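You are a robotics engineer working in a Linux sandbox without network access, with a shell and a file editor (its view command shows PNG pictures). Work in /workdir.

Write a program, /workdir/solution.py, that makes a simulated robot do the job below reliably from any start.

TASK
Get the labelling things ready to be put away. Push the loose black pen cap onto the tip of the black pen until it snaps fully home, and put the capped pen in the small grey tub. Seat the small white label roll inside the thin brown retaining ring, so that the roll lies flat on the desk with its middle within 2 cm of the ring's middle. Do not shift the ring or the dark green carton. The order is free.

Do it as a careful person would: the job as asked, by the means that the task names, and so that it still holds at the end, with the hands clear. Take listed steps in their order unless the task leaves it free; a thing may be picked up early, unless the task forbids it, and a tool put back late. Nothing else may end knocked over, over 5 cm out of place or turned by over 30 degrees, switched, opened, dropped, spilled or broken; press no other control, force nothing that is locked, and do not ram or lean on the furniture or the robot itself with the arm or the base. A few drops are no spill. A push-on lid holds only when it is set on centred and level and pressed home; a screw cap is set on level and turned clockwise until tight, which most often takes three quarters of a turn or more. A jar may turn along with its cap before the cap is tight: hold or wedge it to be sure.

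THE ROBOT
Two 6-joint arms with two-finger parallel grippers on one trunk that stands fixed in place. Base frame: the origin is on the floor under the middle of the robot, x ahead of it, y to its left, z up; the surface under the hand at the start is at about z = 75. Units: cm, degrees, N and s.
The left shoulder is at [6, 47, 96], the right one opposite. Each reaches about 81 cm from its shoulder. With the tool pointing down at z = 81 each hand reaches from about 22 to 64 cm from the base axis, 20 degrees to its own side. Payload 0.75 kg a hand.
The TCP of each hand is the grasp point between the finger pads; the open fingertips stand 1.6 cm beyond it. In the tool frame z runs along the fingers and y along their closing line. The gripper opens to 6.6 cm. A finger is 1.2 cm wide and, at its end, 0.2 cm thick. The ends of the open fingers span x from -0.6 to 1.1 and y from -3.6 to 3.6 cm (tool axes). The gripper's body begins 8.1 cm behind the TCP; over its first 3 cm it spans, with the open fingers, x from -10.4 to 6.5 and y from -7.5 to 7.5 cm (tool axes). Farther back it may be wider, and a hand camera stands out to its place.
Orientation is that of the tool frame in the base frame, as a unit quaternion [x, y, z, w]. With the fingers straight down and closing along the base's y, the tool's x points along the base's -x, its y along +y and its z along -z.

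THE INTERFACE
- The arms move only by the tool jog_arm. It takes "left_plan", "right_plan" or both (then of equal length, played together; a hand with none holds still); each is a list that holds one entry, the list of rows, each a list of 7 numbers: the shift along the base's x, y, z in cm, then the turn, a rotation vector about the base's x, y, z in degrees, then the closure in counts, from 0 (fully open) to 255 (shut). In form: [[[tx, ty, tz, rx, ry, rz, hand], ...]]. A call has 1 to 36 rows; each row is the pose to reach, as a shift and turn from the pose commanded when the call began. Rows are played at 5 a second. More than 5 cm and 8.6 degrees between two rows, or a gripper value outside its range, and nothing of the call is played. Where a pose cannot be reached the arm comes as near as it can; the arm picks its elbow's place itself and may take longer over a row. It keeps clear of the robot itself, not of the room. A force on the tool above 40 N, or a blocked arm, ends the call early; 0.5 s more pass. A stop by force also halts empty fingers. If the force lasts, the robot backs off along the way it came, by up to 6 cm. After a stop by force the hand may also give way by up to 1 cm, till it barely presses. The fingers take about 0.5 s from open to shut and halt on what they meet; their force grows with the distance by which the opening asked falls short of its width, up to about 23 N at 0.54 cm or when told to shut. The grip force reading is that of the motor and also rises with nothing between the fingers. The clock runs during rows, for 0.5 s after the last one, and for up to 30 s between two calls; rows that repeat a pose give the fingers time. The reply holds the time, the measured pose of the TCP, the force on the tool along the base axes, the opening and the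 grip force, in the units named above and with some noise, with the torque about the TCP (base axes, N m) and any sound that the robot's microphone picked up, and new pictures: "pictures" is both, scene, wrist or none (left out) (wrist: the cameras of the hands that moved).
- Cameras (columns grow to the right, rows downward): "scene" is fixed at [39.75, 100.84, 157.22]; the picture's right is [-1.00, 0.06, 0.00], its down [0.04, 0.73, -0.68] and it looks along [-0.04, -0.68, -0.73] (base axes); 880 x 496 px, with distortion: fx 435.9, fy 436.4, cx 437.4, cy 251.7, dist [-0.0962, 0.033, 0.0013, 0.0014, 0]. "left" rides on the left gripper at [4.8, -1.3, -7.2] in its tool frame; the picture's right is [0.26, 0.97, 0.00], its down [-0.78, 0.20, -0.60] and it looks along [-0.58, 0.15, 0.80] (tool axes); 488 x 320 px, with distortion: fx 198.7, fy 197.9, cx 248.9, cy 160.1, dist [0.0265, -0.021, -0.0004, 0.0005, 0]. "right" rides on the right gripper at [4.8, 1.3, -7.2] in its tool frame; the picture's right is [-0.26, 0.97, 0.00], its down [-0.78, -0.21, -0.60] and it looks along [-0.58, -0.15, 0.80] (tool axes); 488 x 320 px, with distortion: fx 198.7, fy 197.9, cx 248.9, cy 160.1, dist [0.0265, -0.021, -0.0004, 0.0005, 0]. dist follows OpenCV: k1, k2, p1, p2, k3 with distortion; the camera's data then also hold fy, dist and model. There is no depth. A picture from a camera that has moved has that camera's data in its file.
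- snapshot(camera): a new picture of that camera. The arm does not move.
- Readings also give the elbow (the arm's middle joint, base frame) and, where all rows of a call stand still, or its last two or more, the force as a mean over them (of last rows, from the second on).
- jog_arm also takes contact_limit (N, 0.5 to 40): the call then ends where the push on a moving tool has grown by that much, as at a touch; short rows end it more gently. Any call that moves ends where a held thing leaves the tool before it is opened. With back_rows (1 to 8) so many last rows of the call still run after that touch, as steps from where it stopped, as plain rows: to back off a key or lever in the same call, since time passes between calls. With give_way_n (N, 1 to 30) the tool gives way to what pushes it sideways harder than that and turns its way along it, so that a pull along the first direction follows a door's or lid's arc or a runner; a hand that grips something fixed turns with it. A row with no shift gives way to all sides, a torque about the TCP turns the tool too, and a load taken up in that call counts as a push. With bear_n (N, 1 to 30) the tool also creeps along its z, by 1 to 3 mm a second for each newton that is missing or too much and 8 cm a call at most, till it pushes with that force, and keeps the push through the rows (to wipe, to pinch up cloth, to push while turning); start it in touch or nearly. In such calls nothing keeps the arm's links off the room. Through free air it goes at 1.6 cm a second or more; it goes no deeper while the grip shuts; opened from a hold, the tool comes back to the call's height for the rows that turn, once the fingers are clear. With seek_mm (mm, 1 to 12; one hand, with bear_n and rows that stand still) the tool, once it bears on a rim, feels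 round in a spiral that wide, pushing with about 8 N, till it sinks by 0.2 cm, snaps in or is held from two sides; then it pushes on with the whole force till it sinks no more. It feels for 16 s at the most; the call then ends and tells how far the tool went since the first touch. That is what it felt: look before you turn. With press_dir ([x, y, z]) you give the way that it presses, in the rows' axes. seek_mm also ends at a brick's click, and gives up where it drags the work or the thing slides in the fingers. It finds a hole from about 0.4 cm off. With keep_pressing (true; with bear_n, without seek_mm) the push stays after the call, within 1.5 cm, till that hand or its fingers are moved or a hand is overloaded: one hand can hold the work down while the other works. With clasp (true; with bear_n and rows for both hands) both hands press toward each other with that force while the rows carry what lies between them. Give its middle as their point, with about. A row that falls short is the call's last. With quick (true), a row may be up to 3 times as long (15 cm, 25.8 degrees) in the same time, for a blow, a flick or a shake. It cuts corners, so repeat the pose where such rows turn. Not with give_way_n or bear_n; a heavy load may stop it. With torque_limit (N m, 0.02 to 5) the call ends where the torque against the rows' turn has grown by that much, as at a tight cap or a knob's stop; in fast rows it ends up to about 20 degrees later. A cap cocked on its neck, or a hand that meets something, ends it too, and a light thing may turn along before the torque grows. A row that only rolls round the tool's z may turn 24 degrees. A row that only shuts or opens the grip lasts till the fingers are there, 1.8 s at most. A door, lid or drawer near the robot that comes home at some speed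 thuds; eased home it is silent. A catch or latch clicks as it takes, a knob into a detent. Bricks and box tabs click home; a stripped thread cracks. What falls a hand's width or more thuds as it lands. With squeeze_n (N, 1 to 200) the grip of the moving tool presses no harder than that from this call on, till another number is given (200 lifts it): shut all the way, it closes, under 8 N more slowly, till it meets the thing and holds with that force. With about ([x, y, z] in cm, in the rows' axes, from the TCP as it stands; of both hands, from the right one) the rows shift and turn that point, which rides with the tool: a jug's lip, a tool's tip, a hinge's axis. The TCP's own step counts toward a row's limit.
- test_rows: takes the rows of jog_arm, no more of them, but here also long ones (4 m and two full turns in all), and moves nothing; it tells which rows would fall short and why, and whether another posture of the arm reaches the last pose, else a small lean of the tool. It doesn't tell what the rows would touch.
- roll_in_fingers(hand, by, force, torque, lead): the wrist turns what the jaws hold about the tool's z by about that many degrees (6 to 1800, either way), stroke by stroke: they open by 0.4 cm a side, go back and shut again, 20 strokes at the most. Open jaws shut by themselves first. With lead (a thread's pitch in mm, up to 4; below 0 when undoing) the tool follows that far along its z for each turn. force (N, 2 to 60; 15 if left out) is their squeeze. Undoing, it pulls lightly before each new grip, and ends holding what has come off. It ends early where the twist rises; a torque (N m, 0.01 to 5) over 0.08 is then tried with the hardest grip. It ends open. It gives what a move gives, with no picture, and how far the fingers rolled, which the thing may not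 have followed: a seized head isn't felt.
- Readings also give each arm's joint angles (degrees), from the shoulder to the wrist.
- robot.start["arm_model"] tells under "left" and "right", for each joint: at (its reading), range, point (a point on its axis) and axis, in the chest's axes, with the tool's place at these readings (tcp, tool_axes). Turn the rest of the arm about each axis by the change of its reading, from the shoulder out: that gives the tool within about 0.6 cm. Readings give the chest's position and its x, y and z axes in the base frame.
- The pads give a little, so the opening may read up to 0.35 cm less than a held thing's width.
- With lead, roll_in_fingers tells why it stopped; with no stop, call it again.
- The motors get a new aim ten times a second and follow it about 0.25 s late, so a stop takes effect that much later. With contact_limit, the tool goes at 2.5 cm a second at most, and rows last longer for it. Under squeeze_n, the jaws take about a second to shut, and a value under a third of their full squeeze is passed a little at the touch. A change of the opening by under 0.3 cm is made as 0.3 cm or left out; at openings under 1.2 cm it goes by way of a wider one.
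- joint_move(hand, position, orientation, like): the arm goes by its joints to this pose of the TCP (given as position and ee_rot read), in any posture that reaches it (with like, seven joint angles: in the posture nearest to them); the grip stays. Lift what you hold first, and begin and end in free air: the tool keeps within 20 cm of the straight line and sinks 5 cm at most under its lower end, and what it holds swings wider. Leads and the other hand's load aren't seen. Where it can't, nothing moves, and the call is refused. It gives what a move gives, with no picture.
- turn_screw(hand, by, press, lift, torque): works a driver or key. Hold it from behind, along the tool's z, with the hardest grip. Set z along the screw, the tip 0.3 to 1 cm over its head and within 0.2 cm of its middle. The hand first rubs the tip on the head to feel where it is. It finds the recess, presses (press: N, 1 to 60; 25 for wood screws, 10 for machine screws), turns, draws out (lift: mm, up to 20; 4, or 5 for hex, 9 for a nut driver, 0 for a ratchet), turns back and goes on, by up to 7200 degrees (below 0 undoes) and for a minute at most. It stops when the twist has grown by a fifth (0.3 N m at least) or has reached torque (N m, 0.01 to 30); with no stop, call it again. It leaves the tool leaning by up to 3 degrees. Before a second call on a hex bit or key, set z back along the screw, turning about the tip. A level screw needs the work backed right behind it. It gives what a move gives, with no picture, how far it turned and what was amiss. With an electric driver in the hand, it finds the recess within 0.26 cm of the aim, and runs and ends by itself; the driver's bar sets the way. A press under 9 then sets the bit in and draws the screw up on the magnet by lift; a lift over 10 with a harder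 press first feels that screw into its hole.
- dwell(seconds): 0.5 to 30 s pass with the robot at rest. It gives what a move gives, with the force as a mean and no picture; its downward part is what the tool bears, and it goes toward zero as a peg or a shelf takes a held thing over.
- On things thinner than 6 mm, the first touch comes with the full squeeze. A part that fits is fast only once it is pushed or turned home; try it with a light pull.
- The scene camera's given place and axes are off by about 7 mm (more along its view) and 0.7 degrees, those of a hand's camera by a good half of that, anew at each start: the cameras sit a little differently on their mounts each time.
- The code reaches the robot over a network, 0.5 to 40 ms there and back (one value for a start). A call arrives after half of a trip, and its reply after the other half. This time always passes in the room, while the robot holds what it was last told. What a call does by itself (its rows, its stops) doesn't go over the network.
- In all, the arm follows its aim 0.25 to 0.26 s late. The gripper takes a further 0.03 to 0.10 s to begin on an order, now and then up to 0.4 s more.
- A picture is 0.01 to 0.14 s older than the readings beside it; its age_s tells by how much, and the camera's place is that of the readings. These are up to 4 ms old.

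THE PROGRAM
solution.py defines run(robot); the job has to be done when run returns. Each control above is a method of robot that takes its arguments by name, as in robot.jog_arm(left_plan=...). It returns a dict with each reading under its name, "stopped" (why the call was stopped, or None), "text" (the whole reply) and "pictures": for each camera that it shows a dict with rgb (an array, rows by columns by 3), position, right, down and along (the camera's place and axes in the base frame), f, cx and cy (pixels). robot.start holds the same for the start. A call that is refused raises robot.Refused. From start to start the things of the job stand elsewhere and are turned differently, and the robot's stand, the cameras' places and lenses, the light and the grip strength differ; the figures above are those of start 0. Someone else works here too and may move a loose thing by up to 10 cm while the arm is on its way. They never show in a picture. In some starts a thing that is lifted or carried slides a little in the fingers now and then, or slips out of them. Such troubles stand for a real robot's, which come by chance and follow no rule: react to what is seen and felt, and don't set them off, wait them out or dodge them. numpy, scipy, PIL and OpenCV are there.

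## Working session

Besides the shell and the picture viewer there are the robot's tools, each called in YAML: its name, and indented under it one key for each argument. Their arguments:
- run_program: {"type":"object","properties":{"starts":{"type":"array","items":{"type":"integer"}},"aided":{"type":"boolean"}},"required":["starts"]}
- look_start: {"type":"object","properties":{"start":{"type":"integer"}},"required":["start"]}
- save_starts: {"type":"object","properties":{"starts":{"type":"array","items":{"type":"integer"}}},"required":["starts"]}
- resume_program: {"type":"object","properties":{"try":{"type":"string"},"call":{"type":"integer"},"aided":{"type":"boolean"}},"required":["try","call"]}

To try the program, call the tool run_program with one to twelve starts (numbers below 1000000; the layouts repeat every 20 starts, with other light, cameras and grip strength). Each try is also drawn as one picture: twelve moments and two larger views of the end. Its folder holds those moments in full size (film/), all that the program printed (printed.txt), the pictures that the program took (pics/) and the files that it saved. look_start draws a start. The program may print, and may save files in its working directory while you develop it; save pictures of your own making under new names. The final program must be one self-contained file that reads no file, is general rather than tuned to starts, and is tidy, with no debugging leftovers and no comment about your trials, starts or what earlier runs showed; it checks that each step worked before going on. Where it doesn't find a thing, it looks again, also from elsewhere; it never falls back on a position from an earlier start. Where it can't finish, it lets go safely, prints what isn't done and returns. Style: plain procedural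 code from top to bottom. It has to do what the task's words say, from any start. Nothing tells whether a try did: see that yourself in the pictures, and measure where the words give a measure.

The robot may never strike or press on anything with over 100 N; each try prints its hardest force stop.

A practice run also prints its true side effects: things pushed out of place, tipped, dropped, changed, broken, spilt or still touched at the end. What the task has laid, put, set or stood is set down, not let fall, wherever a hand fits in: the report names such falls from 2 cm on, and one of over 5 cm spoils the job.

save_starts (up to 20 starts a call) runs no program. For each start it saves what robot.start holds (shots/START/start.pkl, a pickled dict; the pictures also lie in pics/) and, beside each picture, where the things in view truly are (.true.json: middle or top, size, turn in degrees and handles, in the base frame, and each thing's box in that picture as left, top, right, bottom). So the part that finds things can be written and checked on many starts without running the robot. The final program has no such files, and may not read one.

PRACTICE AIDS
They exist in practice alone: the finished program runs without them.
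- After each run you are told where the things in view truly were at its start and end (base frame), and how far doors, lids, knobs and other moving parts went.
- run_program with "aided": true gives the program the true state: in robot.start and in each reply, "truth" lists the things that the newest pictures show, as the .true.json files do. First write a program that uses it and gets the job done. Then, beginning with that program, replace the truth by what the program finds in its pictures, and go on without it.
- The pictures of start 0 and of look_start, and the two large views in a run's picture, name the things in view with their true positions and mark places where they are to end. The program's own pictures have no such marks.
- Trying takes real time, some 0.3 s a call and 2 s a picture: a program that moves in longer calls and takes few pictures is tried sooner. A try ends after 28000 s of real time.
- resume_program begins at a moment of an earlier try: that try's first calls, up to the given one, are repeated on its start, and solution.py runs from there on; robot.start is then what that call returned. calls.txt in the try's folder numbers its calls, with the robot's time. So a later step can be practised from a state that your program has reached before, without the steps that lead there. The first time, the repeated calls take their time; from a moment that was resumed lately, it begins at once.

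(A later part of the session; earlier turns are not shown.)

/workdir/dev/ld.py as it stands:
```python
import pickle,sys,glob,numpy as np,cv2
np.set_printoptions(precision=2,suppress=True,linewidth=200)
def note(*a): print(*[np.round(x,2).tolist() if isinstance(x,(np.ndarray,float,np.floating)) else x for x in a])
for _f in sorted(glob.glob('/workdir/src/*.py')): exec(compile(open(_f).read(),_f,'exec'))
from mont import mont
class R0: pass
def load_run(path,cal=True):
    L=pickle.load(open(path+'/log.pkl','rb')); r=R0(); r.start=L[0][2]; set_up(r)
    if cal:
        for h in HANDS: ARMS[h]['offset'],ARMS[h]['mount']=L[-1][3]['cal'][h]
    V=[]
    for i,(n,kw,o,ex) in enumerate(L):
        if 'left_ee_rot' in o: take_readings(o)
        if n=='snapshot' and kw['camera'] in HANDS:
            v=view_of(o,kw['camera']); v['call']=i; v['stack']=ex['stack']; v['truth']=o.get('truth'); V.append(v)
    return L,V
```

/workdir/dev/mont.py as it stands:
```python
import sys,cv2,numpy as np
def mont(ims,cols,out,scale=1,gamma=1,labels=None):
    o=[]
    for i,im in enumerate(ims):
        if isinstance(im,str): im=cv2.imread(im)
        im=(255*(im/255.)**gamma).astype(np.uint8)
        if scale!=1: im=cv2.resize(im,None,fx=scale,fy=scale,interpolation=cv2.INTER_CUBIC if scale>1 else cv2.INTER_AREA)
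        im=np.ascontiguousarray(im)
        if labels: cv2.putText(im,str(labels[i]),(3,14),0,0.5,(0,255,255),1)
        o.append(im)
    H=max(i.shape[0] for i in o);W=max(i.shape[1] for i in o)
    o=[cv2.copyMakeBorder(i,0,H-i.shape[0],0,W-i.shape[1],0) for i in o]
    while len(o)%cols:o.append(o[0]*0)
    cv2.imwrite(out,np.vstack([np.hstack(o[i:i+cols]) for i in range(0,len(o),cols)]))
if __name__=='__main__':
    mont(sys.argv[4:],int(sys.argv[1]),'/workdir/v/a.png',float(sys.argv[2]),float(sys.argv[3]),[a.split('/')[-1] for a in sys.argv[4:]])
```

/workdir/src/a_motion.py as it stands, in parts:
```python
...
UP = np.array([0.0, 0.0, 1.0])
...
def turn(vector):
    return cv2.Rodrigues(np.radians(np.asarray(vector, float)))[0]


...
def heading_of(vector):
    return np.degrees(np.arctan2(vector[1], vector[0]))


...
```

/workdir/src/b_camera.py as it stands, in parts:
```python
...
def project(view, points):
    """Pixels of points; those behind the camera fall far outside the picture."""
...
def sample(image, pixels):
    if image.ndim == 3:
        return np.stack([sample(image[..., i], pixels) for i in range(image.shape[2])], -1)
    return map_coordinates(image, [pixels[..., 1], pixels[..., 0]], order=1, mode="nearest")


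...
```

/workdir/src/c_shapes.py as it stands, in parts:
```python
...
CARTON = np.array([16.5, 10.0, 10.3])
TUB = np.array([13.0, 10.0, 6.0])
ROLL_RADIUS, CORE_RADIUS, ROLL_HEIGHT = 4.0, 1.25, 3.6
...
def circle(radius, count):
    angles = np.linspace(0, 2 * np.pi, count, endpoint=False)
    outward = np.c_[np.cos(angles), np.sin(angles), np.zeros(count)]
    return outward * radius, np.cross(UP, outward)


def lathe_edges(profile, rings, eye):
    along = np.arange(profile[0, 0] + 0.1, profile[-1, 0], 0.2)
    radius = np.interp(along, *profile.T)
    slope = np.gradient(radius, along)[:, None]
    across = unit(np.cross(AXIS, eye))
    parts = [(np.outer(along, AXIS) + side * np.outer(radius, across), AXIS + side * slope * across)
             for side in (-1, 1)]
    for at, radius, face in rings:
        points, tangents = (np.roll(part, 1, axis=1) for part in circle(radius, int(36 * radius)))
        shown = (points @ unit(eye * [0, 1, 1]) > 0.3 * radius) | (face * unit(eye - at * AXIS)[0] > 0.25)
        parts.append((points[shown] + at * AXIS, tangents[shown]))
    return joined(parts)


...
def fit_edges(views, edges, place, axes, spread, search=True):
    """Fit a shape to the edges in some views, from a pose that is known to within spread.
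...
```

run_program:
  starts: [0,14,10,18,5]
  aided: true

```text
start 0: the program ran to its end; ended at 65 s after 40 calls; force stops 0; side effects: none; picture: runs/008_start0/film.png
truly, at the start (base frame, cm): gel pen middle [52.0, 4.2, 85.8], turned -90.0 degrees; desk waste tub middle [41.5, 23.1, 78.0], turned 51.0 degrees; small label roll middle [40.9, -28.9, 76.8], turned 176.0 degrees; bare desk strip top [42.7, 13.0, 75.0], turned -90.0 degrees; pen cap middle [47.7, -3.5, 85.7], turned 0.0 degrees; sealed cragfil carton middle [48.0, 0.0, 80.1], turned -90.0 degrees; brown rubber band middle [48.1, -12.3, 75.1], turned -89.0 degrees; bare phone screen middle [66.2, 13.5, 75.4], turned -93.0 degrees; protective film middle [66.9, 22.4, 75.6], its own corners [[58.4, 25.4, 75.6], [58.9, 18.5, 75.6], [74.6, 19.6, 75.6], [74.1, 26.5, 75.6]], 100% lying open; filmed phone screen middle [66.5, 22.5, 75.4], turned -86.0 degrees; silicone work mat middle [67.5, 13.0, 75.1], turned -89.0 degrees; lot h pouch middle [67.1, 3.2, 75.6]
truly, at the end (base frame, cm): gel pen middle [52.0, 4.2, 85.8], turned -90.0 degrees; desk waste tub middle [41.5, 23.1, 78.0], turned 51.0 degrees; small label roll middle [40.9, -28.9, 76.8], turned 176.0 degrees; bare desk strip top [42.7, 13.0, 75.0], turned -90.0 degrees; pen cap middle [47.7, -3.5, 85.7], turned 0.0 degrees; sealed cragfil carton middle [48.0, 0.0, 80.1], turned -90.0 degrees; brown rubber band middle [48.1, -12.3, 75.1], turned -89.0 degrees; lot h pouch middle [67.1, 3.2, 75.6]; contact bar middle [74.2, -6.9, 85.2], turned to 110.0 degrees (shut 0.0, open 110.0); tester switch middle [64.4, -24.6, 78.9], turned to -12.0 degrees (shut -12.0, open 12.0); screen tester middle [71.0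, -19.0, 77.4], turned -90.0 degrees; bare phone screen middle [66.2, 13.5, 75.4], turned -93.0 degrees; y-series carton tuck flap middle [67.8, 46.1, 95.7], turned to 18.0 degrees (shut 4.0, open 90.0); silicone work mat middle [67.5, 13.0, 75.1], turned -89.0 degrees; test key middle [69.8, -24.6, 78.8], slid to -0.0 (shut 0.0, open 0.2); y-series carton lid middle [67.8, 46.0, 90.4], turned to 100.0 degrees (shut 0.0, open 175.0)
truly, parts that move: near dust flap of the y-series carton turns from 0 (shut) to 150 (open) degrees: 142 at the start, 142 to 142 on the way, 142 at the end; y-series carton tuck flap turns from 4 (shut) to 90 (open) degrees: 18 at the start, 18 to 18 on the way, 18 at the end; tester switch turns from -12 (shut) to 12 (open) degrees: -12 at the start, -12 to -12 on the way, -12 at the end; y-series carton lid turns from 0 (shut) to 175 (open) degrees: 100 at the start, 100 to 100 on the way, 100 at the end; test key slides from 0 (shut) to 2 (open) mm: -0 at the start, -0 to -0 on the way, -0 at the end; contact bar turns from 0 (shut) to 110 (open) degrees: 110 at the start, 110 to 110 on the way, 110 at the end

start 14: the program ran to its end; ended at 66 s after 40 calls; force stops 0; side effects: none; picture: runs/008_start14/film.png
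truly, at the start (base frame, cm): gel pen middle [52.0, 4.2, 85.8], turned -90.0 degrees; desk waste tub middle [36.0, 16.8, 78.0], turned 42.0 degrees; small label roll middle [38.0, -20.8, 76.8], turned -155.0 degrees; bare desk strip top [42.7, 13.0, 75.0], turned -90.0 degrees; pen cap middle [47.7, -3.5, 85.7], turned 0.0 degrees; sealed cragfil carton middle [48.0, 0.0, 80.1], turned -90.0 degrees; brown rubber band middle [38.4, -33.5, 75.1], turned -89.0 degrees; tester switch middle [64.4, -24.6, 78.9], turned to -12.0 degrees (shut -12.0, open 12.0); sponge middle [62.0, -40.0, 76.6]; test key middle [69.8, -24.6, 78.8], slid to -0.0 (shut 0.0, open 0.2); bare phone screen middle [66.2, 13.5, 75.4], turned -93.0 degrees; screen tester middle [71.0, -19.0, 77.4], turned -90.0 degrees; lot h pouch middle [67.1, 3.2, 75.6]; silicone work mat middle [67.5, 13.0, 75.1], turned -89.0 degrees
truly, at the end (base frame, cm): gel pen middle [52.0, 4.2, 85.8], turned -90.0 degrees; desk waste tub middle [36.0, 16.8, 78.0], turned 42.0 degrees; small label roll middle [38.0, -20.8, 76.8], turned -155.0 degrees; pen cap middle [47.7, -3.5, 85.7], turned 0.0 degrees; sealed cragfil carton middle [48.0, 0.0, 80.1], turned -90.0 degrees; lot h pouch middle [67.1, 3.2, 75.6]; contact bar middle [74.2, -6.8, 85.2], turned to 110.0 degrees (shut 0.0, open 110.0); tester switch middle [64.4, -24.6, 78.9], turned to -12.0 degrees (shut -12.0, open 12.0); screen tester middle [71.0, -19.0, 77.4], turned -90.0 degrees; bare phone screen middle [66.2, 13.5, 75.4], turned -93.0 degrees; silicone work mat middle [67.5, 13.0, 75.1], turned -89.0 degrees; y-series carton tuck flap middle [67.8, 46.1, 95.7], turned to 18.0 degrees (shut 4.0, open 90.0); test key middle [69.8, -24.6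, 78.8], slid to -0.0 (shut 0.0, open 0.2); y-series carton lid middle [67.8, 46.0, 90.4], turned to 100.0 degrees (shut 0.0, open 175.0); protective film middle [66.9, 22.5, 75.6], its own corners [[58.4, 25.4, 75.6], [58.9, 18.5, 75.6], [74.6, 19.6, 75.6], [74.1, 26.5, 75.6]], 100% lying open; filmed phone screen middle [66.5, 22.5, 75.4], turned -86.0 degrees
truly, parts that move: tester switch turns from -12 (shut) to 12 (open) degrees: -12 at the start, -12 to -12 on the way, -12 at the end; test key slides from 0 (shut) to 2 (open) mm: -0 at the start, -0 to -0 on the way, -0 at the end; near dust flap of the y-series carton turns from 0 (shut) to 150 (open) degrees: 142 at the start, 142 to 142 on the way, 142 at the end; y-series carton tuck flap turns from 4 (shut) to 90 (open) degrees: 18 at the start, 18 to 18 on the way, 18 at the end; y-series carton lid turns from 0 (shut) to 175 (open) degrees: 100 at the start, 100 to 100 on the way, 100 at the end; contact bar turns from 0 (shut) to 110 (open) degrees: 110 at the start, 110 to 110 on the way, 110 at the end

start 10: the program ran to its end; ended at 66 s after 40 calls; force stops 0; side effects: none; picture: runs/008_start10/film.png
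truly, at the start (base frame, cm): gel pen middle [57.0, -0.8, 85.8], turned -90.0 degrees; desk waste tub middle [46.5, 18.0, 78.0], turned -118.0 degrees; small label roll middle [58.0, -28.2, 76.8], turned 114.0 degrees; bare desk strip top [47.7, 8.0, 75.0], turned -90.0 degrees; pen cap middle [52.7, -8.5, 85.7], turned 0.0 degrees; brown rubber band middle [42.1, -39.5, 75.1], turned -89.0 degrees; sealed cragfil carton middle [53.0, -5.0, 80.1], turned -90.0 degrees; tester switch middle [69.4, -29.6, 78.9], turned to -12.0 degrees (shut -12.0, open 12.0); sponge middle [67.0, -45.0, 76.6]; test key middle [74.8, -29.6, 78.8], slid to -0.0 (shut 0.0, open 0.2); bare phone screen middle [71.2, 8.5, 75.4], turned -93.0 degrees
truly, at the end (base frame, cm): gel pen middle [57.0, -0.8, 85.8], turned -90.0 degrees; desk waste tub middle [46.5, 18.0, 78.0], turned -118.0 degrees; small label roll middle [58.0, -28.2, 76.8], turned 114.0 degrees; bare desk strip top [47.7, 8.0, 75.0], turned -90.0 degrees; pen cap middle [52.7, -8.5, 85.7], turned 0.0 degrees; sealed cragfil carton middle [53.0, -5.0, 80.1], turned -90.0 degrees; lot h pouch middle [72.1, -1.8, 75.6]; tester switch middle [69.4, -29.6, 78.9], turned to -12.0 degrees (shut -12.0, open 12.0); contact bar middle [79.2, -11.8, 85.2], turned to 110.0 degrees (shut 0.0, open 110.0); screen tester middle [76.0, -24.0, 77.4], turned -90.0 degrees; bare phone screen middle [71.2, 8.5, 75.4], turned -93.0 degrees; near dust flap of the y-series carton middle [61.7, 47.5, 86.7], turned to 142.0 degrees (shut 0.0, open 150.0); silicone work mat middle [72.5, 8.0, 75.1], turned -89.0 degrees; test key middle [74.8, -29.6, 78.8], slid to -0.0 (shut 0.0, open 0.2); y-series carton tuck flap middle [72.8, 41.1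, 95.7], turned to 18.0 degrees (shut 4.0, open 90.0); brown rubber band middle [42.1, -39.5, 75.1], turned -89.0 degrees
truly, parts that move: tester switch turns from -12 (shut) to 12 (open) degrees: -12 at the start, -12 to -12 on the way, -12 at the end; test key slides from 0 (shut) to 2 (open) mm: -0 at the start, -0 to -0 on the way, -0 at the end; near dust flap of the y-series carton turns from 0 (shut) to 150 (open) degrees: 142 at the start, 142 to 142 on the way, 142 at the end; y-series carton tuck flap turns from 4 (shut) to 90 (open) degrees: 18 at the start, 18 to 18 on the way, 18 at the end; y-series carton lid turns from 0 (shut) to 175 (open) degrees: 100 at the start, 100 to 100 on the way, 100 at the end; contact bar turns from 0 (shut) to 110 (open) degrees: 110 at the start, 110 to 110 on the way, 110 at the end

start 18: the program ran to its end; ended at 66 s after 40 calls; force stops 0; side effects: none; picture: runs/008_start18/film.png
truly, at the start (base frame, cm): gel pen middle [57.0, 9.2, 85.8], turned -90.0 degrees; desk waste tub middle [43.2, 36.5, 78.0], turned 48.0 degrees; small label roll middle [55.6, -28.5, 76.8], turned -6.0 degrees; bare desk strip top [47.7, 18.0, 75.0], turned -90.0 degrees; pen cap middle [52.7, 1.5, 85.7], turned 0.0 degrees; brown rubber band middle [40.0, -14.4, 75.1], turned -89.0 degrees; sealed cragfil carton middle [53.0, 5.0, 80.1], turned -90.0 degrees
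truly, at the end (base frame, cm): gel pen middle [57.0, 9.2, 85.8], turned -90.0 degrees; desk waste tub middle [43.2, 36.5, 78.0], turned 48.0 degrees; small label roll middle [55.6, -28.5, 76.8], turned -6.0 degrees; bare desk strip top [47.7, 18.0, 75.0], turned -90.0 degrees; pen cap middle [52.7, 1.5, 85.7], turned 0.0 degrees; sealed cragfil carton middle [53.0, 5.0, 80.1], turned -90.0 degrees; brown rubber band middle [40.0, -14.4, 75.1], turned -89.0 degrees; lot h pouch middle [72.1, 8.2, 75.6]; contact bar middle [79.2, -1.9, 85.2], turned to 110.0 degrees (shut 0.0, open 110.0); tester switch middle [69.4, -19.6, 78.9], turned to -12.0 degrees (shut -12.0, open 12.0); screen tester middle [76.0, -14.0, 77.4], turned -90.0 degrees; bare phone screen middle [71.2, 18.5, 75.4], turned -93.0 degrees; silicone work mat middle [72.5, 18.0, 75.1], turned -89.0 degrees; test key middle [74.8, -19.6, 78.8], slid to -0.0 (shut 0.0, open 0.2); protective film middle [71.9, 27.4, 75.6], its own corners [[63.4, 30.4, 75.6], [63.9, 23.5, 75.6], [79.6, 24.6, 75.6], [79.1, 31.5, 75.6]], 100% lying open; filmed phone screen middle [71.5, 27.5, 75.4], turned -86.0 degrees
truly, parts that move: near dust flap of the y-series carton turns from 0 (shut) to 150 (open) degrees: 142 at the start, 142 to 142 on the way, 142 at the end; tester switch turns from -12 (shut) to 12 (open) degrees: -12 at the start, -12 to -12 on the way, -12 at the end; y-series carton tuck flap turns from 4 (shut) to 90 (open) degrees: 18 at the start, 18 to 18 on the way, 18 at the end; y-series carton lid turns from 0 (shut) to 175 (open) degrees: 100 at the start, 100 to 100 on the way, 100 at the end; test key slides from 0 (shut) to 2 (open) mm: -0 at the start, -0 to -0 on the way, -0 at the end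; contact bar turns from 0 (shut) to 110 (open) degrees: 110 at the start, 110 to 110 on the way, 110 at the end

start 5: the program ran to its end; ended at 65 s after 40 calls; force stops 0; side effects: none; picture: runs/008_start5/film.png
truly, at the start (base frame, cm): gel pen middle [52.0, 4.2, 85.8], turned -90.0 degrees; desk waste tub middle [40.2, 20.3, 78.0], turned 127.0 degrees; small label roll middle [48.3, -15.9, 76.8], turned -111.0 degrees; bare desk strip top [42.7, 13.0, 75.0], turned -90.0 degrees; pen cap middle [47.7, -3.5, 85.7], turned 0.0 degrees; brown rubber band middle [36.4, -14.5, 75.1], turned -89.0 degrees; sealed cragfil carton middle [48.0, 0.0, 80.1], turned -90.0 degrees; tester switch middle [64.4, -24.6, 78.9], turned to -12.0 degrees (shut -12.0, open 12.0); bare phone screen middle [66.2, 13.5, 75.4], turned -93.0 degrees; silicone work mat middle [67.5, 13.0, 75.1], turned -89.0 degrees; protective film middle [66.9, 22.4, 75.6], its own corners [[58.4, 25.4, 75.6], [58.9, 18.5, 75.6], [74.6, 19.6, 75.6], [74.1, 26.5, 75.6]], 100% lying open; filmed phone screen middle [66.5, 22.5, 75.4], turned -86.0 degrees; test key middle [69.8, -24.6, 78.8], slid to -0.0 (shut 0.0, open 0.2); contact bar middle [74.2, -6.9, 85.2], turned to 110.0 degrees (shut 0.0, open 110.0); lot h pouch middle [67.1, 3.2, 75.6]; screen tester middle [71.0, -19.0, 77.4], turned -90.0 degrees
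truly, at the end (base frame, cm): gel pen middle [52.0, 4.2, 85.8], turned -90.0 degrees; desk waste tub middle [40.2, 20.3, 78.0], turned 127.0 degrees; small label roll middle [48.3, -15.9, 76.8], turned -111.0 degrees; bare desk strip top [42.7, 13.0, 75.0], turned -90.0 degrees; pen cap middle [47.7, -3.5, 85.7], turned 0.0 degrees; sealed cragfil carton middle [48.0, 0.0, 80.1], turned -90.0 degrees; brown rubber band middle [36.4, -14.5, 75.1], turned -89.0 degrees; lot h pouch middle [67.1, 3.2, 75.6]; contact bar middle [74.2, -6.9, 85.2], turned to 110.0 degrees (shut 0.0, open 110.0); tester switch middle [64.4, -24.6, 78.9], turned to -12.0 degrees (shut -12.0, open 12.0); screen tester middle [71.0, -19.0, 77.4], turned -90.0 degrees; bare phone screen middle [66.2, 13.5, 75.4], turned -93.0 degrees; silicone work mat middle [67.5, 13.0, 75.1], turned -89.0 degrees; test key middle [69.8, -24.6, 78.8], slid to -0.0 (shut 0.0, open 0.2); y-series carton tuck flap middle [67.8, 46.1, 95.7], turned to 18.0 degrees (shut 4.0, open 90.0); y-series carton lid middle [67.8, 46.0, 90.4], turned to 100.0 degrees (shut 0.0, open 175.0)
truly, parts that move: tester switch turns from -12 (shut) to 12 (open) degrees: -12 at the start, -12 to -12 on the way, -12 at the end; test key slides from 0 (shut) to 2 (open) mm: -0 at the start, -0 to -0 on the way, -0 at the end; contact bar turns from 0 (shut) to 110 (open) degrees: 110 at the start, 110 to 110 on the way, 110 at the end; near dust flap of the y-series carton turns from 0 (shut) to 150 (open) degrees: 142 at the start, 142 to 142 on the way, 142 at the end; y-series carton tuck flap turns from 4 (shut) to 90 (open) degrees: 18 at the start, 18 to 18 on the way, 18 at the end; y-series carton lid turns from 0 (shut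) to 175 (open) degrees: 100 at the start, 100 to 100 on the way, 100 at the end
```

```bash
cd /workdir; for s in 0 14 10 18 5; do echo == $s; grep -v cpu runs/008_start$s/notes.txt; done
cat > src/d_find.py <<'E'

# ------------------------------------------------------------------- finding

DESK = 75.0
CELL = 0.2
GRID = np.stack(np.meshgrid(np.arange(24.0, 72.0, CELL), np.arange(-54.0, 54.0, CELL), indexing="ij"), -1)
# For each thing: its edges, its origin's height over what it lies on, and the headings to try.
SHAPES = {"carton": (carton_edges, CARTON[2], range(0, 180, 3)),
          "tub": (tub_edges, TUB[2], range(0, 180, 4)),
          "roll": (roll_edges, ROLL_HEIGHT, [0]),
          "ring": (ring_edges, 0.1, [0]),
          "pen": (pen_edges, 0.5, range(0, 180, 3)),
          "cap": (cap_edges, 0.5, range(0, 360, 10))}
THINGS = {}


def box_corners(place, axes, size):
    return place + (np.array(list(itertools.product((-0.5, 0.5), (-0.5, 0.5), (-1, 0)))) * size) @ axes.T


def edge_map(views, height):
    """The edges that views agree on in a level plane, as vectors at twice their angle."""
    grid = np.dstack([GRID, np.full(GRID.shape[:2], height)])
    total, weights = np.zeros(GRID.shape, np.float32), np.full(GRID.shape[:2], 0.3, np.float32)
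    for view in views:
        pixels = project(view, grid).astype(np.float32)
        sight = view["eye"] - grid
        distance = np.linalg.norm(sight, axis=2)
        weight = cv2.erode(cv2.remap(view["free"], pixels, None, cv2.INTER_NEAREST), np.ones((5, 5), np.uint8))
        weight = weight * np.clip(30 * sight[..., 2] / distance ** 2, 0, 1) ** 2
        fine = cv2.remap(view["soft"], cv2.resize(pixels, None, fx=2, fy=2), None, cv2.INTER_LINEAR)
        image = np.sqrt(cv2.resize(fine, None, fx=0.5, fy=0.5, interpolation=cv2.INTER_AREA) + 30)
        by_x, by_y = cv2.Sobel(image, -1, 0, 1), cv2.Sobel(image, -1, 1, 0)
        doubled = np.dstack([(by_y ** 2 - by_x ** 2).sum(2), 2 * (by_x * by_y).sum(2)])
        total += doubled * (weight / ((by_x ** 2 + by_y ** 2).sum(2) + 4.0))[..., None]
        weights += weight
    return cv2.GaussianBlur(total / weights[..., None], (0, 0), 1.0)


def candidates(views, name, height, allowed, count):
    """The places and headings where a thing's outline best matches the edges at a height."""
    edges, _, headings = SHAPES[name]
    field, scores = edge_map(views, height), []
    points, tangents = edges(UP * 1000)
    half = int(np.linalg.norm(points, axis=1).max() / CELL) + 2
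    for heading in headings:
        cells = np.round(points @ turn(UP * heading).T / CELL).astype(int) + half
        angles = 2 * np.radians(heading_of(tangents.T) + heading + 90)
        kernel = np.zeros((2 * half + 1, 2 * half + 1, 2), np.float32)
        np.add.at(kernel, (cells[:, 0], cells[:, 1]), np.c_[np.cos(angles), np.sin(angles)] / len(points))
        scores.append(sum(cv2.filter2D(field[..., i], -1, kernel[..., i]) for i in (0, 1)))
    best, heading = np.max(scores, axis=0) * allowed, np.array(headings)[np.argmax(scores, axis=0)]
    tops = np.argwhere((best == cv2.dilate(best, np.ones((5, 5), np.uint8))) & (best > 0.1))
    tops = sorted(map(tuple, tops), key=lambda cell: -best[cell])[:count]
    return [(np.r_[GRID[cell], height], heading[cell], best[cell]) for cell in tops]
E
cat >> dev/ld.py <<'E'
NAMES={'carton':'sealed cragfil carton','tub':'desk waste tub','roll':'small label roll','ring':'brown rubber band','pen':'gel pen','cap':'pen cap'}
def truth(L,upto=None):
    T={}
    for l in L[:upto]:
        for x in l[2].get('truth') or []: T[x['name']]=x
    out={}
    for k,n in NAMES.items():
        if n in T: out[k]=np.array(T[n]['centre'])+[0,0,{'carton':5.15,'tub':3,'roll':1.8}.get(k,0)],T[n].get('yaw',0),T[n].get('tilt',0)
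    return out
E
python - <<'E'
import sys,time; sys.path.insert(0,'/workdir/dev')
from crop import *
for s in (0,14,10,18,5):
    L,V=load_run(f'runs/008_start{s}'); T=truth(L); print('==',s)
    for name in SHAPES:
        t=time.time(); h=DESK+SHAPES[name][1]+(10.3 if name in('pen','cap') else 0)
        C=candidates(V[:16],name,h,1,4)
        print(name,round(time.time()-t,1),[((p-T[name][0])[:2].round(1).tolist(),int(a),round(float(b),2)) for p,a,b in C])
E
```

```text
== 0
25 left [-0.2, 0.26, 0.26, 0.07, 0.02, -0.22]
25 right [-0.3, 0.32, 0.31, 0.09, -0.04, -0.2]
25 [63, 58, 60, 93, 26, 21, 59, 58, 20, 14, 111, 91, 90, 60, 99, 70]
25 left [-0.32, -0.42, 0.1, 2.3, -0.04, -0.19] [-0.19, 0.26, 0.23, 0.08, 0.04, -0.21]
25 right [-0.42, -0.22, 0.28, 0.94, 0.31, -5.3] [-0.26, 0.3, 0.32, -0.05, -0.41, -0.27]
== 14
25 left [0.0, 0.13, 0.41, 0.15, 0.02, -0.23]
25 right [-0.04, -0.2, -0.06, 0.27, -0.07, -0.24]
25 [59, 72, 88, 89, 38, 21, 54, 40, 28, 24, 121, 109, 78, 81, 89, 88]
25 left [-1.52, -0.3, 0.4, 3.98, 0.03, 0.46] [0.03, 0.15, 0.39, 0.19, -0.09, -0.17]
25 right [-0.53, 0.62, -0.94, 1.75, 1.18, -1.83] [-0.0, -0.19, -0.02, 0.36, -0.45, -0.21]
== 10
25 left [0.06, 0.03, -0.24, 0.08, -0.01, -0.14]
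25 right [-0.32, 0.05, -0.47, -0.05, -0.1, 0.09]
25 [65, 53, 72, 65, 38, 12, 60, 38, 0, 9, 86, 67, 67, 58, 53, 61]
25 left [0.17, 0.33, -0.41, -1.11, -1.81, 2.77] [0.06, 0.06, -0.29, 0.27, 0.13, -0.07]
25 right [-0.75, 0.15, -0.4, 2.6, -2.69, 2.81] [-0.31, 0.01, -0.5, -0.23, -0.11, 0.03]
== 18
25 left [0.2, -0.1, 0.1, -0.03, 0.03, 0.07]
25 right [-0.25, -0.38, 0.66, -0.17, 0.07, 0.3]
25 [65, 52, 100, 65, 43, 30, 73, 42, 25, 13, 81, 80, 25, 21, 56, 62]
25 left [0.2, -0.28, 0.11, -0.3, 0.57, -3.69] [0.21, -0.09, 0.08, 0.04, -0.02, 0.12]
25 right [1.03, 0.05, -0.27, -2.8, -0.11, 1.16] [-0.28, -0.4, 0.63, -0.29, 0.34, 0.26]
== 5
25 left [0.38, -0.37, -0.04, -0.01, 0.01, 0.05]
25 right [0.27, 0.1, 0.47, -0.17, 0.08, 0.07]
25 [46, 57, 71, 80, 35, 23, 35, 49, 7, 5, 85, 93, 62, 77, 87, 85]
25 left [-0.36, -0.05, -0.02, -0.1, 1.41, -1.23] [0.43, -0.39, -0.01, -0.08, -0.4, 0.02]
25 right [0.28, 0.08, -0.1, 0.25, -0.28, 2.86] [0.31, 0.05, 0.46, -0.45, -0.17, -0.07]
== 0
carton 2.0 [([7.6, -10.0], 84, 0.21), ([8.0, -9.4], 81, 0.21), ([4.4, 5.0], 87, 0.2), ([3.8, 9.2], 93, 0.2)]
tub 1.2 [([-0.1, -0.5], 140, 0.57), ([-0.1, 1.7], 52, 0.31), ([14.5, -43.1], 0, 0.28), ([30.1, -23.3], 92, 0.26)]
roll 0.7 [([14.9, 37.9], 0, 0.22), ([19.1, 9.1], 0, 0.19), ([14.3, 47.5], 0, 0.18), ([3.3, 50.5], 0, 0.18)]
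ring 0.6 [([10.3, 20.3], 0, 0.23), ([-5.1, 34.1], 0, 0.22), ([17.3, 20.7], 0, 0.21), ([9.1, 29.7], 0, 0.19)]
pen 1.4 [([8.4, -13.6], 90, 0.3), ([8.4, -14.4], 90, 0.3), ([9.6, -1.0], 87, 0.29), ([8.6, -12.0], 90, 0.29)]
cap 1.1 [([13.5, -7.7], 90, 0.38), ([12.3, -7.7], 270, 0.38), ([12.9, 3.9], 90, 0.37), ([9.1, -2.3], 270, 0.37)]
== 14
carton 1.6 [([7.6, -10.8], 87, 0.23), ([7.8, -9.2], 87, 0.22), ([4.6, 5.6], 90, 0.21), ([4.4, 10.4], 90, 0.21)]
tub 1.2 [([-0.0, 0.0], 132, 0.54), ([1.4, 1.4], 132, 0.32), ([2.0, 0.2], 40, 0.31), ([0.4, 2.0], 44, 0.29)]
roll 0.6 [([18.2, 31.2], 0, 0.21), ([22.0, 1.2], 0, 0.19), ([18.4, 39.6], 0, 0.17), ([-5.4, 5.6], 0, 0.16)]
ring 0.5 [([-1.4, 49.1], 0, 0.23), ([20.4, 42.1], 0, 0.22), ([26.8, 41.9], 0, 0.22), ([-3.2, 51.3], 0, 0.21)]
pen 1.5 [([8.6, -13.2], 90, 0.29), ([8.6, -14.2], 90, 0.29), ([9.4, -7.4], 90, 0.29), ([9.0, -11.8], 84, 0.29)]
cap 1.4 [([12.1, 4.5], 270, 0.38), ([10.7, 4.1], 90, 0.37), ([13.7, 4.5], 90, 0.37), ([11.7, -7.9], 270, 0.37)]
== 10
carton 1.6 [([18.2, 7.8], 87, 0.24), ([7.4, -8.0], 84, 0.23), ([7.2, 7.2], 99, 0.23), ([8.2, -8.2], 81, 0.23)]
tub 1.2 [([15.3, -41.8], 172, 0.27), ([0.9, 0.2], 144, 0.26), ([16.7, -29.4], 88, 0.25), ([1.3, 1.4], 136, 0.25)]
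roll 0.5 [([8.0, 3.8], 0, 0.21), ([3.4, 33.2], 0, 0.19), ([5.2, 3.4], 0, 0.18), ([5.6, 6.0], 0, 0.17)]
ring 0.5 [([25.1, 16.1], 0, 0.2), ([21.3, 53.9], 0, 0.19), ([19.1, 63.5], 0, 0.19), ([22.3, 44.5], 0, 0.19)]
pen 1.3 [([8.2, -11.6], 90, 0.28), ([8.0, -13.0], 90, 0.28), ([8.6, 1.0], 87, 0.27), ([4.4, 4.4], 93, 0.26)]
cap 1.5 [([10.7, 6.1], 90, 0.41), ([8.7, 16.7], 90, 0.4), ([7.7, 16.7], 270, 0.39), ([9.9, 16.7], 90, 0.39)]
== 18
carton 1.6 [([-13.0, 28.2], 45, 0.25), ([-14.0, 31.6], 138, 0.24), ([-13.0, 32.6], 135, 0.23), ([-9.8, 27.6], 135, 0.23)]
tub 1.1 [([-0.2, -0.1], 136, 0.58), ([-1.2, -1.3], 136, 0.41), ([-0.4, -2.1], 48, 0.33), ([-2.2, -0.5], 48, 0.31)]
roll 0.5 [([4.8, 43.1], 0, 0.23), ([4.2, -3.1], 0, 0.21), ([9.6, 13.7], 0, 0.19), ([1.8, -1.7], 0, 0.17)]
ring 0.5 [([23.6, 27.8], 0, 0.23), ([23.2, 29.0], 0, 0.23), ([4.2, 49.8], 0, 0.21), ([29.4, 28.2], 0, 0.2)]
pen 1.2 [([7.8, -4.8], 87, 0.28), ([7.8, -3.6], 87, 0.28), ([7.2, -3.6], 84, 0.28), ([7.8, -2.4], 87, 0.28)]
cap 1.0 [([-6.5, 35.9], 140, 0.43), ([-6.7, 29.9], 40, 0.41), ([-6.9, 31.3], 220, 0.4), ([-6.3, 32.1], 220, 0.39)]
== 5
carton 1.5 [([7.6, -10.6], 87, 0.24), ([7.6, -9.0], 90, 0.23), ([4.4, 10.6], 90, 0.22), ([4.4, 9.4], 90, 0.22)]
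tub 1.1 [([-0.2, 0.3], 40, 0.52), ([16.0, -40.1], 0, 0.29), ([-0.2, 2.3], 128, 0.27), ([1.8, -0.1], 132, 0.27)]
roll 0.5 [([11.9, -3.5], 0, 0.2), ([8.1, 26.1], 0, 0.2), ([11.7, -2.1], 0, 0.17), ([6.5, 35.5], 0, 0.17)]
ring 0.5 [([22.2, 23.3], 0, 0.23), ([28.8, 23.3], 0, 0.23), ([5.0, 35.9], 0, 0.2), ([6.4, -6.3], 0, 0.19)]
pen 1.4 [([8.6, -13.0], 90, 0.3), ([8.6, -14.0], 90, 0.3), ([8.8, -11.8], 84, 0.3), ([8.6, -7.4], 90, 0.28)]
cap 1.1 [([11.7, 4.5], 270, 0.37), ([7.7, -12.9], 180, 0.37), ([13.7, -7.5], 90, 0.37), ([12.7, 4.5], 90, 0.37)]
```

```bash
cd /workdir; sed -i 's/(by_y \*\* 2 - by_x \*\* 2)/(by_x ** 2 - by_y ** 2)/' src/d_find.py
cat > dev/an9.py <<'E'
import sys,time; sys.path.insert(0,'/workdir/dev')
from crop import *
for s in (0,14,10,18,5):
    L,V=load_run(f'runs/008_start{s}'); T=truth(L); print('==',s)
    for name in SHAPES:
        t=time.time(); h=DESK+SHAPES[name][1]+(10.3 if name in('pen','cap') else 0)
        C=candidates(V[:16],name,h,1,3)
        print(name,[((p-T[name][0])[:2].round(1).tolist(),int(a),round(float(b),2)) for p,a,b in C],end=' ')
        p,a,b=C[0]; p,R,s_,n=fit_edges(V[:16],SHAPES[name][0],p,turn([0,0,a]),[.3,.3,.4,.3,.3,2]); print('fit',p-T[name][0],round(s_,2),n)
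E
python dev/an9.py
```

```text
== 0
carton [([-0.2, -0.2], 0, 0.54), ([-4.4, -0.2], 0, 0.33), ([-17.6, -1.4], 90, 0.33)] fit [-0.13 -0.19 -0.  ] 0.76 869
tub [([-0.1, -0.3], 140, 0.76), ([-0.1, 1.7], 52, 0.39), ([20.1, 0.1], 4, 0.33)] fit [-0.01 -0.36 -0.38] 0.68 480
roll [([-0.1, 0.1], 0, 0.82), ([23.5, 4.3], 0, 0.29), ([18.9, 65.7], 0, 0.28)] fit [-0.14  0.04 -0.06] 0.77 442
ring [([-7.3, -16.3], 0, 0.45), ([-0.1, -0.3], 0, 0.41), ([14.9, 33.5], 0, 0.34)] fit [ -7.42 -16.2    0.92] 0.17 380
pen [([2.4, -26.4], 90, 0.37), ([-0.2, -0.6], 0, 0.37), ([10.2, -3.8], 0, 0.37)] fit [  2.36 -26.51   0.51] 0.42 908
cap [([-4.3, 7.9], 0, 0.46), ([13.3, -8.3], 0, 0.44), ([12.7, 3.7], 0, 0.42)] fit [-4.19  7.8  -0.01] 0.56 247
== 14
carton [([-0.0, 0.0], 0, 0.52), ([-4.0, 0.0], 177, 0.31), ([-0.0, -1.8], 0, 0.3)] fit [ 0.08  0.1  -0.2 ] 0.79 904
tub [([-0.0, 0.0], 132, 0.66), ([27.2, 18.8], 176, 0.34), ([25.4, 7.0], 4, 0.34)] fit [-0.22 -0.06 -0.38] 0.74 513
roll [([-0.0, 0.2], 0, 0.82), ([26.6, -3.6], 0, 0.29), ([21.4, 58.0], 0, 0.27)] fit [ 0.05  0.16 -0.12] 0.77 602
ring [([-0.0, 0.1], 0, 0.52), ([-0.2, 12.7], 0, 0.41), ([24.4, 55.3], 0, 0.34)] fit [ 0.09  0.19 -0.23] 0.8 321
pen [([10.4, -3.6], 0, 0.38), ([-0.0, 0.0], 3, 0.37), ([5.0, 0.2], 3, 0.36)] fit [10.36 -3.53 -0.25] 0.49 1308
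cap [([13.5, -8.1], 0, 0.47), ([12.1, -8.1], 0, 0.45), ([10.9, 3.9], 0, 0.44)] fit [13.75 -8.06  0.02] 0.6 306
== 10
carton [([1.0, 0.2], 0, 0.49), ([1.0, -1.8], 0, 0.32), ([-2.0, 3.2], 87, 0.29)] fit [ 1.07  0.21 -0.16] 0.79 829
tub [([0.9, 0.2], 152, 0.73), ([24.3, -36.8], 0, 0.38), ([24.3, -38.4], 0, 0.38)] fit [ 1.01  0.22 -0.48] 0.66 580
roll [([1.0, 0.2], 0, 0.8), ([13.8, 9.0], 0, 0.28), ([7.4, 60.8], 0, 0.26)] fit [ 1.01  0.23 -0.09] 0.83 549
ring [([0.9, 0.1], 0, 0.52), ([19.1, 11.7], 0, 0.44), ([17.7, 11.5], 0, 0.41)] fit [ 1.07  0.24 -0.16] 0.86 230
pen [([1.0, 0.2], 3, 0.37), ([7.4, 9.4], 0, 0.36), ([2.4, -25.2], 87, 0.36)] fit [ 0.92  0.21 -0.08] 0.69 1033
cap [([10.3, 17.1], 180, 0.45), ([9.3, 17.1], 180, 0.44), ([5.3, 8.1], 180, 0.44)] fit [10.57 17.36  0.92] 0.59 325
== 18
carton [([-0.2, -0.2], 0, 0.57), ([-3.4, -3.2], 90, 0.32), ([-6.0, -0.2], 0, 0.3)] fit [-0.09 -0.09  0.03] 0.79 842
tub [([-0.2, -0.1], 136, 0.71), ([-0.4, -2.1], 48, 0.38), ([28.6, -46.1], 0, 0.37)] fit [-0.05  0.19 -0.58] 0.7 344
roll [([-0.0, -0.1], 0, 0.81), ([7.8, -5.3], 0, 0.25), ([-12.4, 64.7], 0, 0.24)] fit [-0.04 -0.09  0.08] 0.8 598
ring [([-0.0, -0.2], 0, 0.61), ([16.4, -14.2], 0, 0.39), ([17.6, -14.4], 0, 0.39)] fit [ 0.01 -0.14  0.01] 0.77 609
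pen [([-0.0, -0.2], 3, 0.35), ([4.2, 0.0], 3, 0.34), ([2.2, -27.0], 90, 0.33)] fit [-0.3  -0.05  0.23] 0.72 703
cap [([4.1, 7.5], 180, 0.46), ([-4.5, 8.1], 0, 0.45), ([-6.7, 36.1], 140, 0.43)] fit [3.91 7.69 0.3 ] 0.73 284
== 5
carton [([-0.2, 0.0], 0, 0.53), ([-17.4, -1.0], 90, 0.33), ([-17.4, 1.6], 90, 0.32)] fit [-0.01  0.29 -0.16] 0.79 922
tub [([-0.2, 0.3], 36, 0.71), ([-0.0, 2.3], 128, 0.37), ([1.8, -0.1], 128, 0.35)] fit [-0.14  0.24 -0.44] 0.69 539
roll [([0.1, 0.3], 0, 0.8), ([16.5, -8.3], 0, 0.3), ([11.3, 53.5], 0, 0.26)] fit [ 0.07  0.26 -0.09] 0.7 598
ring [([-0.0, 0.3], 0, 0.54), ([12.6, -1.1], 0, 0.48), ([26.4, 36.5], 0, 0.34)] fit [ 0.11  0.19 -0.18] 0.75 540
pen [([5.0, 0.2], 0, 0.37), ([-0.2, 0.2], 0, 0.36), ([2.8, -26.0], 90, 0.36)] fit [4.91 0.47 0.27] 0.51 878
cap [([13.3, -7.9], 0, 0.46), ([12.1, -7.9], 0, 0.44), ([4.1, 8.1], 180, 0.44)] fit [13.33 -7.84  0.3 ] 0.59 314
```

```bash
cd /workdir; python - <<'E'
s=open('src/c_shapes.py').read()
s=s.replace("circle(radius, int(36 * radius))","circle(radius, int(72 * radius))")
s=s.replace("TUB = np.array([13.0, 10.0, 6.0])","TUB = np.array([12.8, 9.8, 6.0])")
open('src/c_shapes.py','w').write(s)
s=open('src/d_find.py').read()
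s=s[:s.index('def candidates')]
s=s.replace('range(0, 180, 3)),\n          "cap"','range(0, 360, 3)),\n          "cap"')
s=s.replace('THINGS = {}','''# Strips (from x, to x, at y) of which the first shows more of a tint than the second.
CONTRASTS = {"pen": ([0.8, 0.8, 0.8], [((-5.1, -4.0, 0), (-6.2, -5.7, 0)), ((-5.1, -4.0, 0), (2.0, 3.2, 0)),
                                       ((0.3, 1.2, 0), (2.0, 3.2, 0)), ((0.3, 1.2, 0), (3.5, 4.8, 0))]),
             "cap": ([-4.7, 10.3, -4.7], [((-0.5, 1.5, 1.2), (-0.5, 1.4, 0)), ((-0.5, 1.5, -0.9), (-0.5, 1.4, 0)),
                                          ((2.4, 3.0, 0), (0.6, 1.4, 0)), ((-0.5, 1.5, -0.9), (-1.4, -0.5, 0))])}
THINGS = {}''')
s+='''def contrast(views, name, places, headings):
    """How well the colours fit a thing at each of some places, from 0 to 1."""
    if name not in CONTRASTS:
        return np.ones(len(places))
    tint, pairs = CONTRASTS[name]
    pairs, angles = np.array(pairs), np.radians(headings)[:, None, None, None]
    x, y = np.linspace(pairs[..., 0], pairs[..., 1], 4, axis=-1), pairs[..., 2:]
    points = places[:, None, None, None] + np.stack([x * np.cos(angles) - y * np.sin(angles),
                                                     x * np.sin(angles) + y * np.cos(angles), 0 * x * angles], -1)
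    total, weights = 0.0, 1e-3
    for view in views:
        pixels = project(view, points)
        sight = view["eye"] - places
        weight = (sample(view["free"], pixels) > 0).all((2, 3)) * (30 * sight[:, 2:] / (sight ** 2).sum(1)[:, None]) ** 2
        values = sample(np.log(view["soft"] + 12) @ tint, pixels).mean(3)
        total, weights = total + weight * np.clip(values[..., 0] - values[..., 1], -1, 1.5), weights + weight
    return np.clip(total / weights, 0, 1).min(1)


def candidates(views, name, height, allowed):
    """The few places and headings where a thing best matches the views at a height."""
    edges, _, headings = SHAPES[name]
    field, scores = edge_map(views, height), []
    points, tangents = edges(UP * 1000)
    half = int(np.linalg.norm(points, axis=1).max() / CELL) + 2
    for heading in headings:
        cells = np.round(points @ turn(UP * heading).T / CELL).astype(int) + half
        angles = 2 * np.radians(heading_of(tangents.T) + heading + 90)
        kernel = np.zeros((2 * half + 1, 2 * half + 1, 2), np.float32)
        np.add.at(kernel, (cells[:, 0], cells[:, 1]), np.c_[np.cos(angles), np.sin(angles)] / len(points))
        scores.append(sum(cv2.filter2D(field[..., i], -1, kernel[..., i]) for i in (0, 1)) * allowed)
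    scores = np.array(scores)
    which, row, column = np.unravel_index(np.argpartition(-scores.ravel(), 8000)[:8000], scores.shape)
    places, headings = np.c_[GRID[row, column], np.full(len(row), height)], np.array(headings)[which]
    scores = scores[which, row, column] * contrast(views, name, places, headings)
    found = []
    while len(found) < 3 and scores.max() > 0.08:
        best = scores.argmax()
        found.append((places[best], headings[best], scores[best]))
        scores[(np.linalg.norm(places - places[best], axis=1) < 1.5) & (np.cos(np.radians(headings - headings[best])) > 0.5)] = 0
    return found
'''
open('src/d_find.py','w').write(s)
E
cat > dev/an9.py <<'E'
import sys,time; sys.path.insert(0,'/workdir/dev')
from crop import *
for s in (0,14,10,18,5):
    L,V=load_run(f'runs/008_start{s}'); T=truth(L); print('==',s)
    for name,W in (('pen',V[:16]),('pen',V[16:18]),('cap',V[:16]),('cap',V[19:21])):
        t=time.time(); h=DESK+SHAPES[name][1]+(10.3 if name in('pen','cap') else 0)
        ok=(np.abs(GRID-T['carton'][0][:2])<[9.5,5.5]).all(2)
        for al,hh in ((ok,h),(~ok,h-10.3)):
            C=candidates(W,name,hh,al)
            print(name,[((p-T[name][0])[:2].round(1).tolist(),int(a),round(float(b),2),round(float(contrast(W,name,p[None],np.array([a]))[0]),2)) for p,a,b in C[:2]],end=' ')
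        print(round(time.time()-t))
E
python dev/an9.py
```

```text
== 0
pen [([-0.2, -0.6], 0, 0.32, 1.0), ([-5.8, -0.6], 3, 0.12, 0.68)] pen [([12.8, 12.6], 348, 0.14, 0.5), ([-13.2, 16.0], 303, 0.14, 0.49)] 5
pen [([-0.2, -0.6], 0, 0.3, 1.0), ([-4.0, -0.6], 177, 0.19, 1.0)] pen [([15.2, -7.8], 12, 0.19, 0.8), ([12.4, 3.0], 12, 0.17, 0.57)] 3
cap [([0.1, -0.1], 90, 0.27, 1.0), ([-0.3, -0.1], 260, 0.23, 0.93)] cap [([10.3, -34.5], 80, 0.36, 1.0), ([17.9, 2.1], 180, 0.2, 0.65)] 3
cap [([0.3, -0.1], 90, 0.33, 0.99), ([8.9, 3.1], 90, 0.26, 1.0)] cap [([10.7, 9.1], 90, 0.26, 0.96), ([10.5, 9.9], 250, 0.23, 1.0)] 1
== 14
pen [([-0.0, 0.0], 3, 0.33, 1.0), ([-3.8, -0.2], 180, 0.21, 1.0)] pen [([12.8, 13.4], 351, 0.23, 0.81), ([-19.2, 10.4], 297, 0.21, 0.74)] 5
pen [([-0.0, -0.2], 0, 0.3, 1.0), ([-3.8, 0.0], 177, 0.19, 0.99)] pen [([12.4, 3.4], 15, 0.17, 0.66), ([15.2, -12.2], 348, 0.15, 0.67)] 4
cap [([0.3, 0.1], 90, 0.33, 1.0), ([8.1, 7.9], 0, 0.26, 1.0)] cap [([10.5, -34.3], 80, 0.35, 1.0), ([11.1, 9.1], 90, 0.21, 0.69)] 3
cap [([0.3, 0.1], 90, 0.32, 1.0), ([8.9, 3.1], 90, 0.27, 1.0)] cap [([11.1, 8.9], 90, 0.29, 0.96), ([10.7, 9.5], 260, 0.21, 1.0)] 2
== 10
pen [([1.0, 0.2], 3, 0.32, 1.0), ([-2.8, 0.2], 180, 0.21, 1.0)] pen [([13.8, 13.6], 351, 0.14, 0.53), ([13.0, 14.0], 192, 0.12, 0.49)] 6
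pen [([1.0, 0.0], 0, 0.31, 1.0), ([-2.8, 0.0], 183, 0.17, 1.0)] pen [([11.8, 5.0], 21, 0.21, 1.0), ([7.2, 4.8], 90, 0.18, 0.89)] 3
cap [([1.3, 0.1], 90, 0.29, 0.8), ([0.9, 0.1], 270, 0.29, 1.0)] cap [([11.5, -34.1], 70, 0.26, 0.93), ([16.1, 2.3], 180, 0.17, 0.61)] 4
cap [([1.3, 0.3], 90, 0.36, 1.0), ([0.7, 0.5], 270, 0.31, 0.86)] cap [([12.3, 9.1], 90, 0.26, 1.0), ([13.7, 11.5], 180, 0.22, 0.89)] 1
== 18
pen [([-0.0, -0.4], 357, 0.33, 1.0), ([-3.8, -0.2], 177, 0.21, 1.0)] pen [([-17.0, 22.8], 330, 0.23, 0.78), ([12.8, 13.2], 351, 0.19, 0.65)] 5
pen [([-0.2, -0.2], 0, 0.28, 1.0), ([-2.6, -9.2], 174, 0.19, 1.0)] pen [([6.2, 4.2], 90, 0.24, 1.0), ([14.8, -12.6], 345, 0.17, 0.79)] 3
cap [([-0.3, -0.7], 270, 0.28, 1.0), ([-0.3, 0.1], 90, 0.27, 0.92)] cap [([11.1, 8.5], 90, 0.32, 0.95), ([10.5, -34.7], 80, 0.3, 0.85)] 3
cap [([0.3, -0.1], 90, 0.4, 1.0), ([-0.3, -0.1], 270, 0.27, 0.86)] cap [([11.3, 8.9], 90, 0.22, 0.9), ([10.9, 9.7], 260, 0.2, 0.86)] 1
== 5
pen [([-0.2, 0.2], 0, 0.32, 1.0), ([-4.0, 0.0], 180, 0.2, 1.0)] pen [([12.8, 13.6], 351, 0.28, 1.0), ([13.0, 4.2], 12, 0.1, 0.3)] 5
pen [([-0.2, 0.2], 0, 0.3, 1.0), ([-3.8, 0.2], 177, 0.18, 0.99)] pen [([6.2, 4.6], 93, 0.25, 1.0), ([12.2, 3.8], 15, 0.2, 0.69)] 3
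cap [([0.3, 0.1], 90, 0.31, 0.93), ([-0.3, 0.7], 260, 0.21, 0.69)] cap [([10.7, -34.3], 80, 0.35, 1.0), ([11.1, 9.3], 90, 0.22, 0.72)] 3
cap [([8.9, 2.9], 90, 0.36, 1.0), ([0.3, 0.3], 90, 0.34, 1.0)] cap [([10.9, 7.1], 110, 0.19, 0.88), ([10.5, 9.9], 250, 0.16, 0.73)] 1
```

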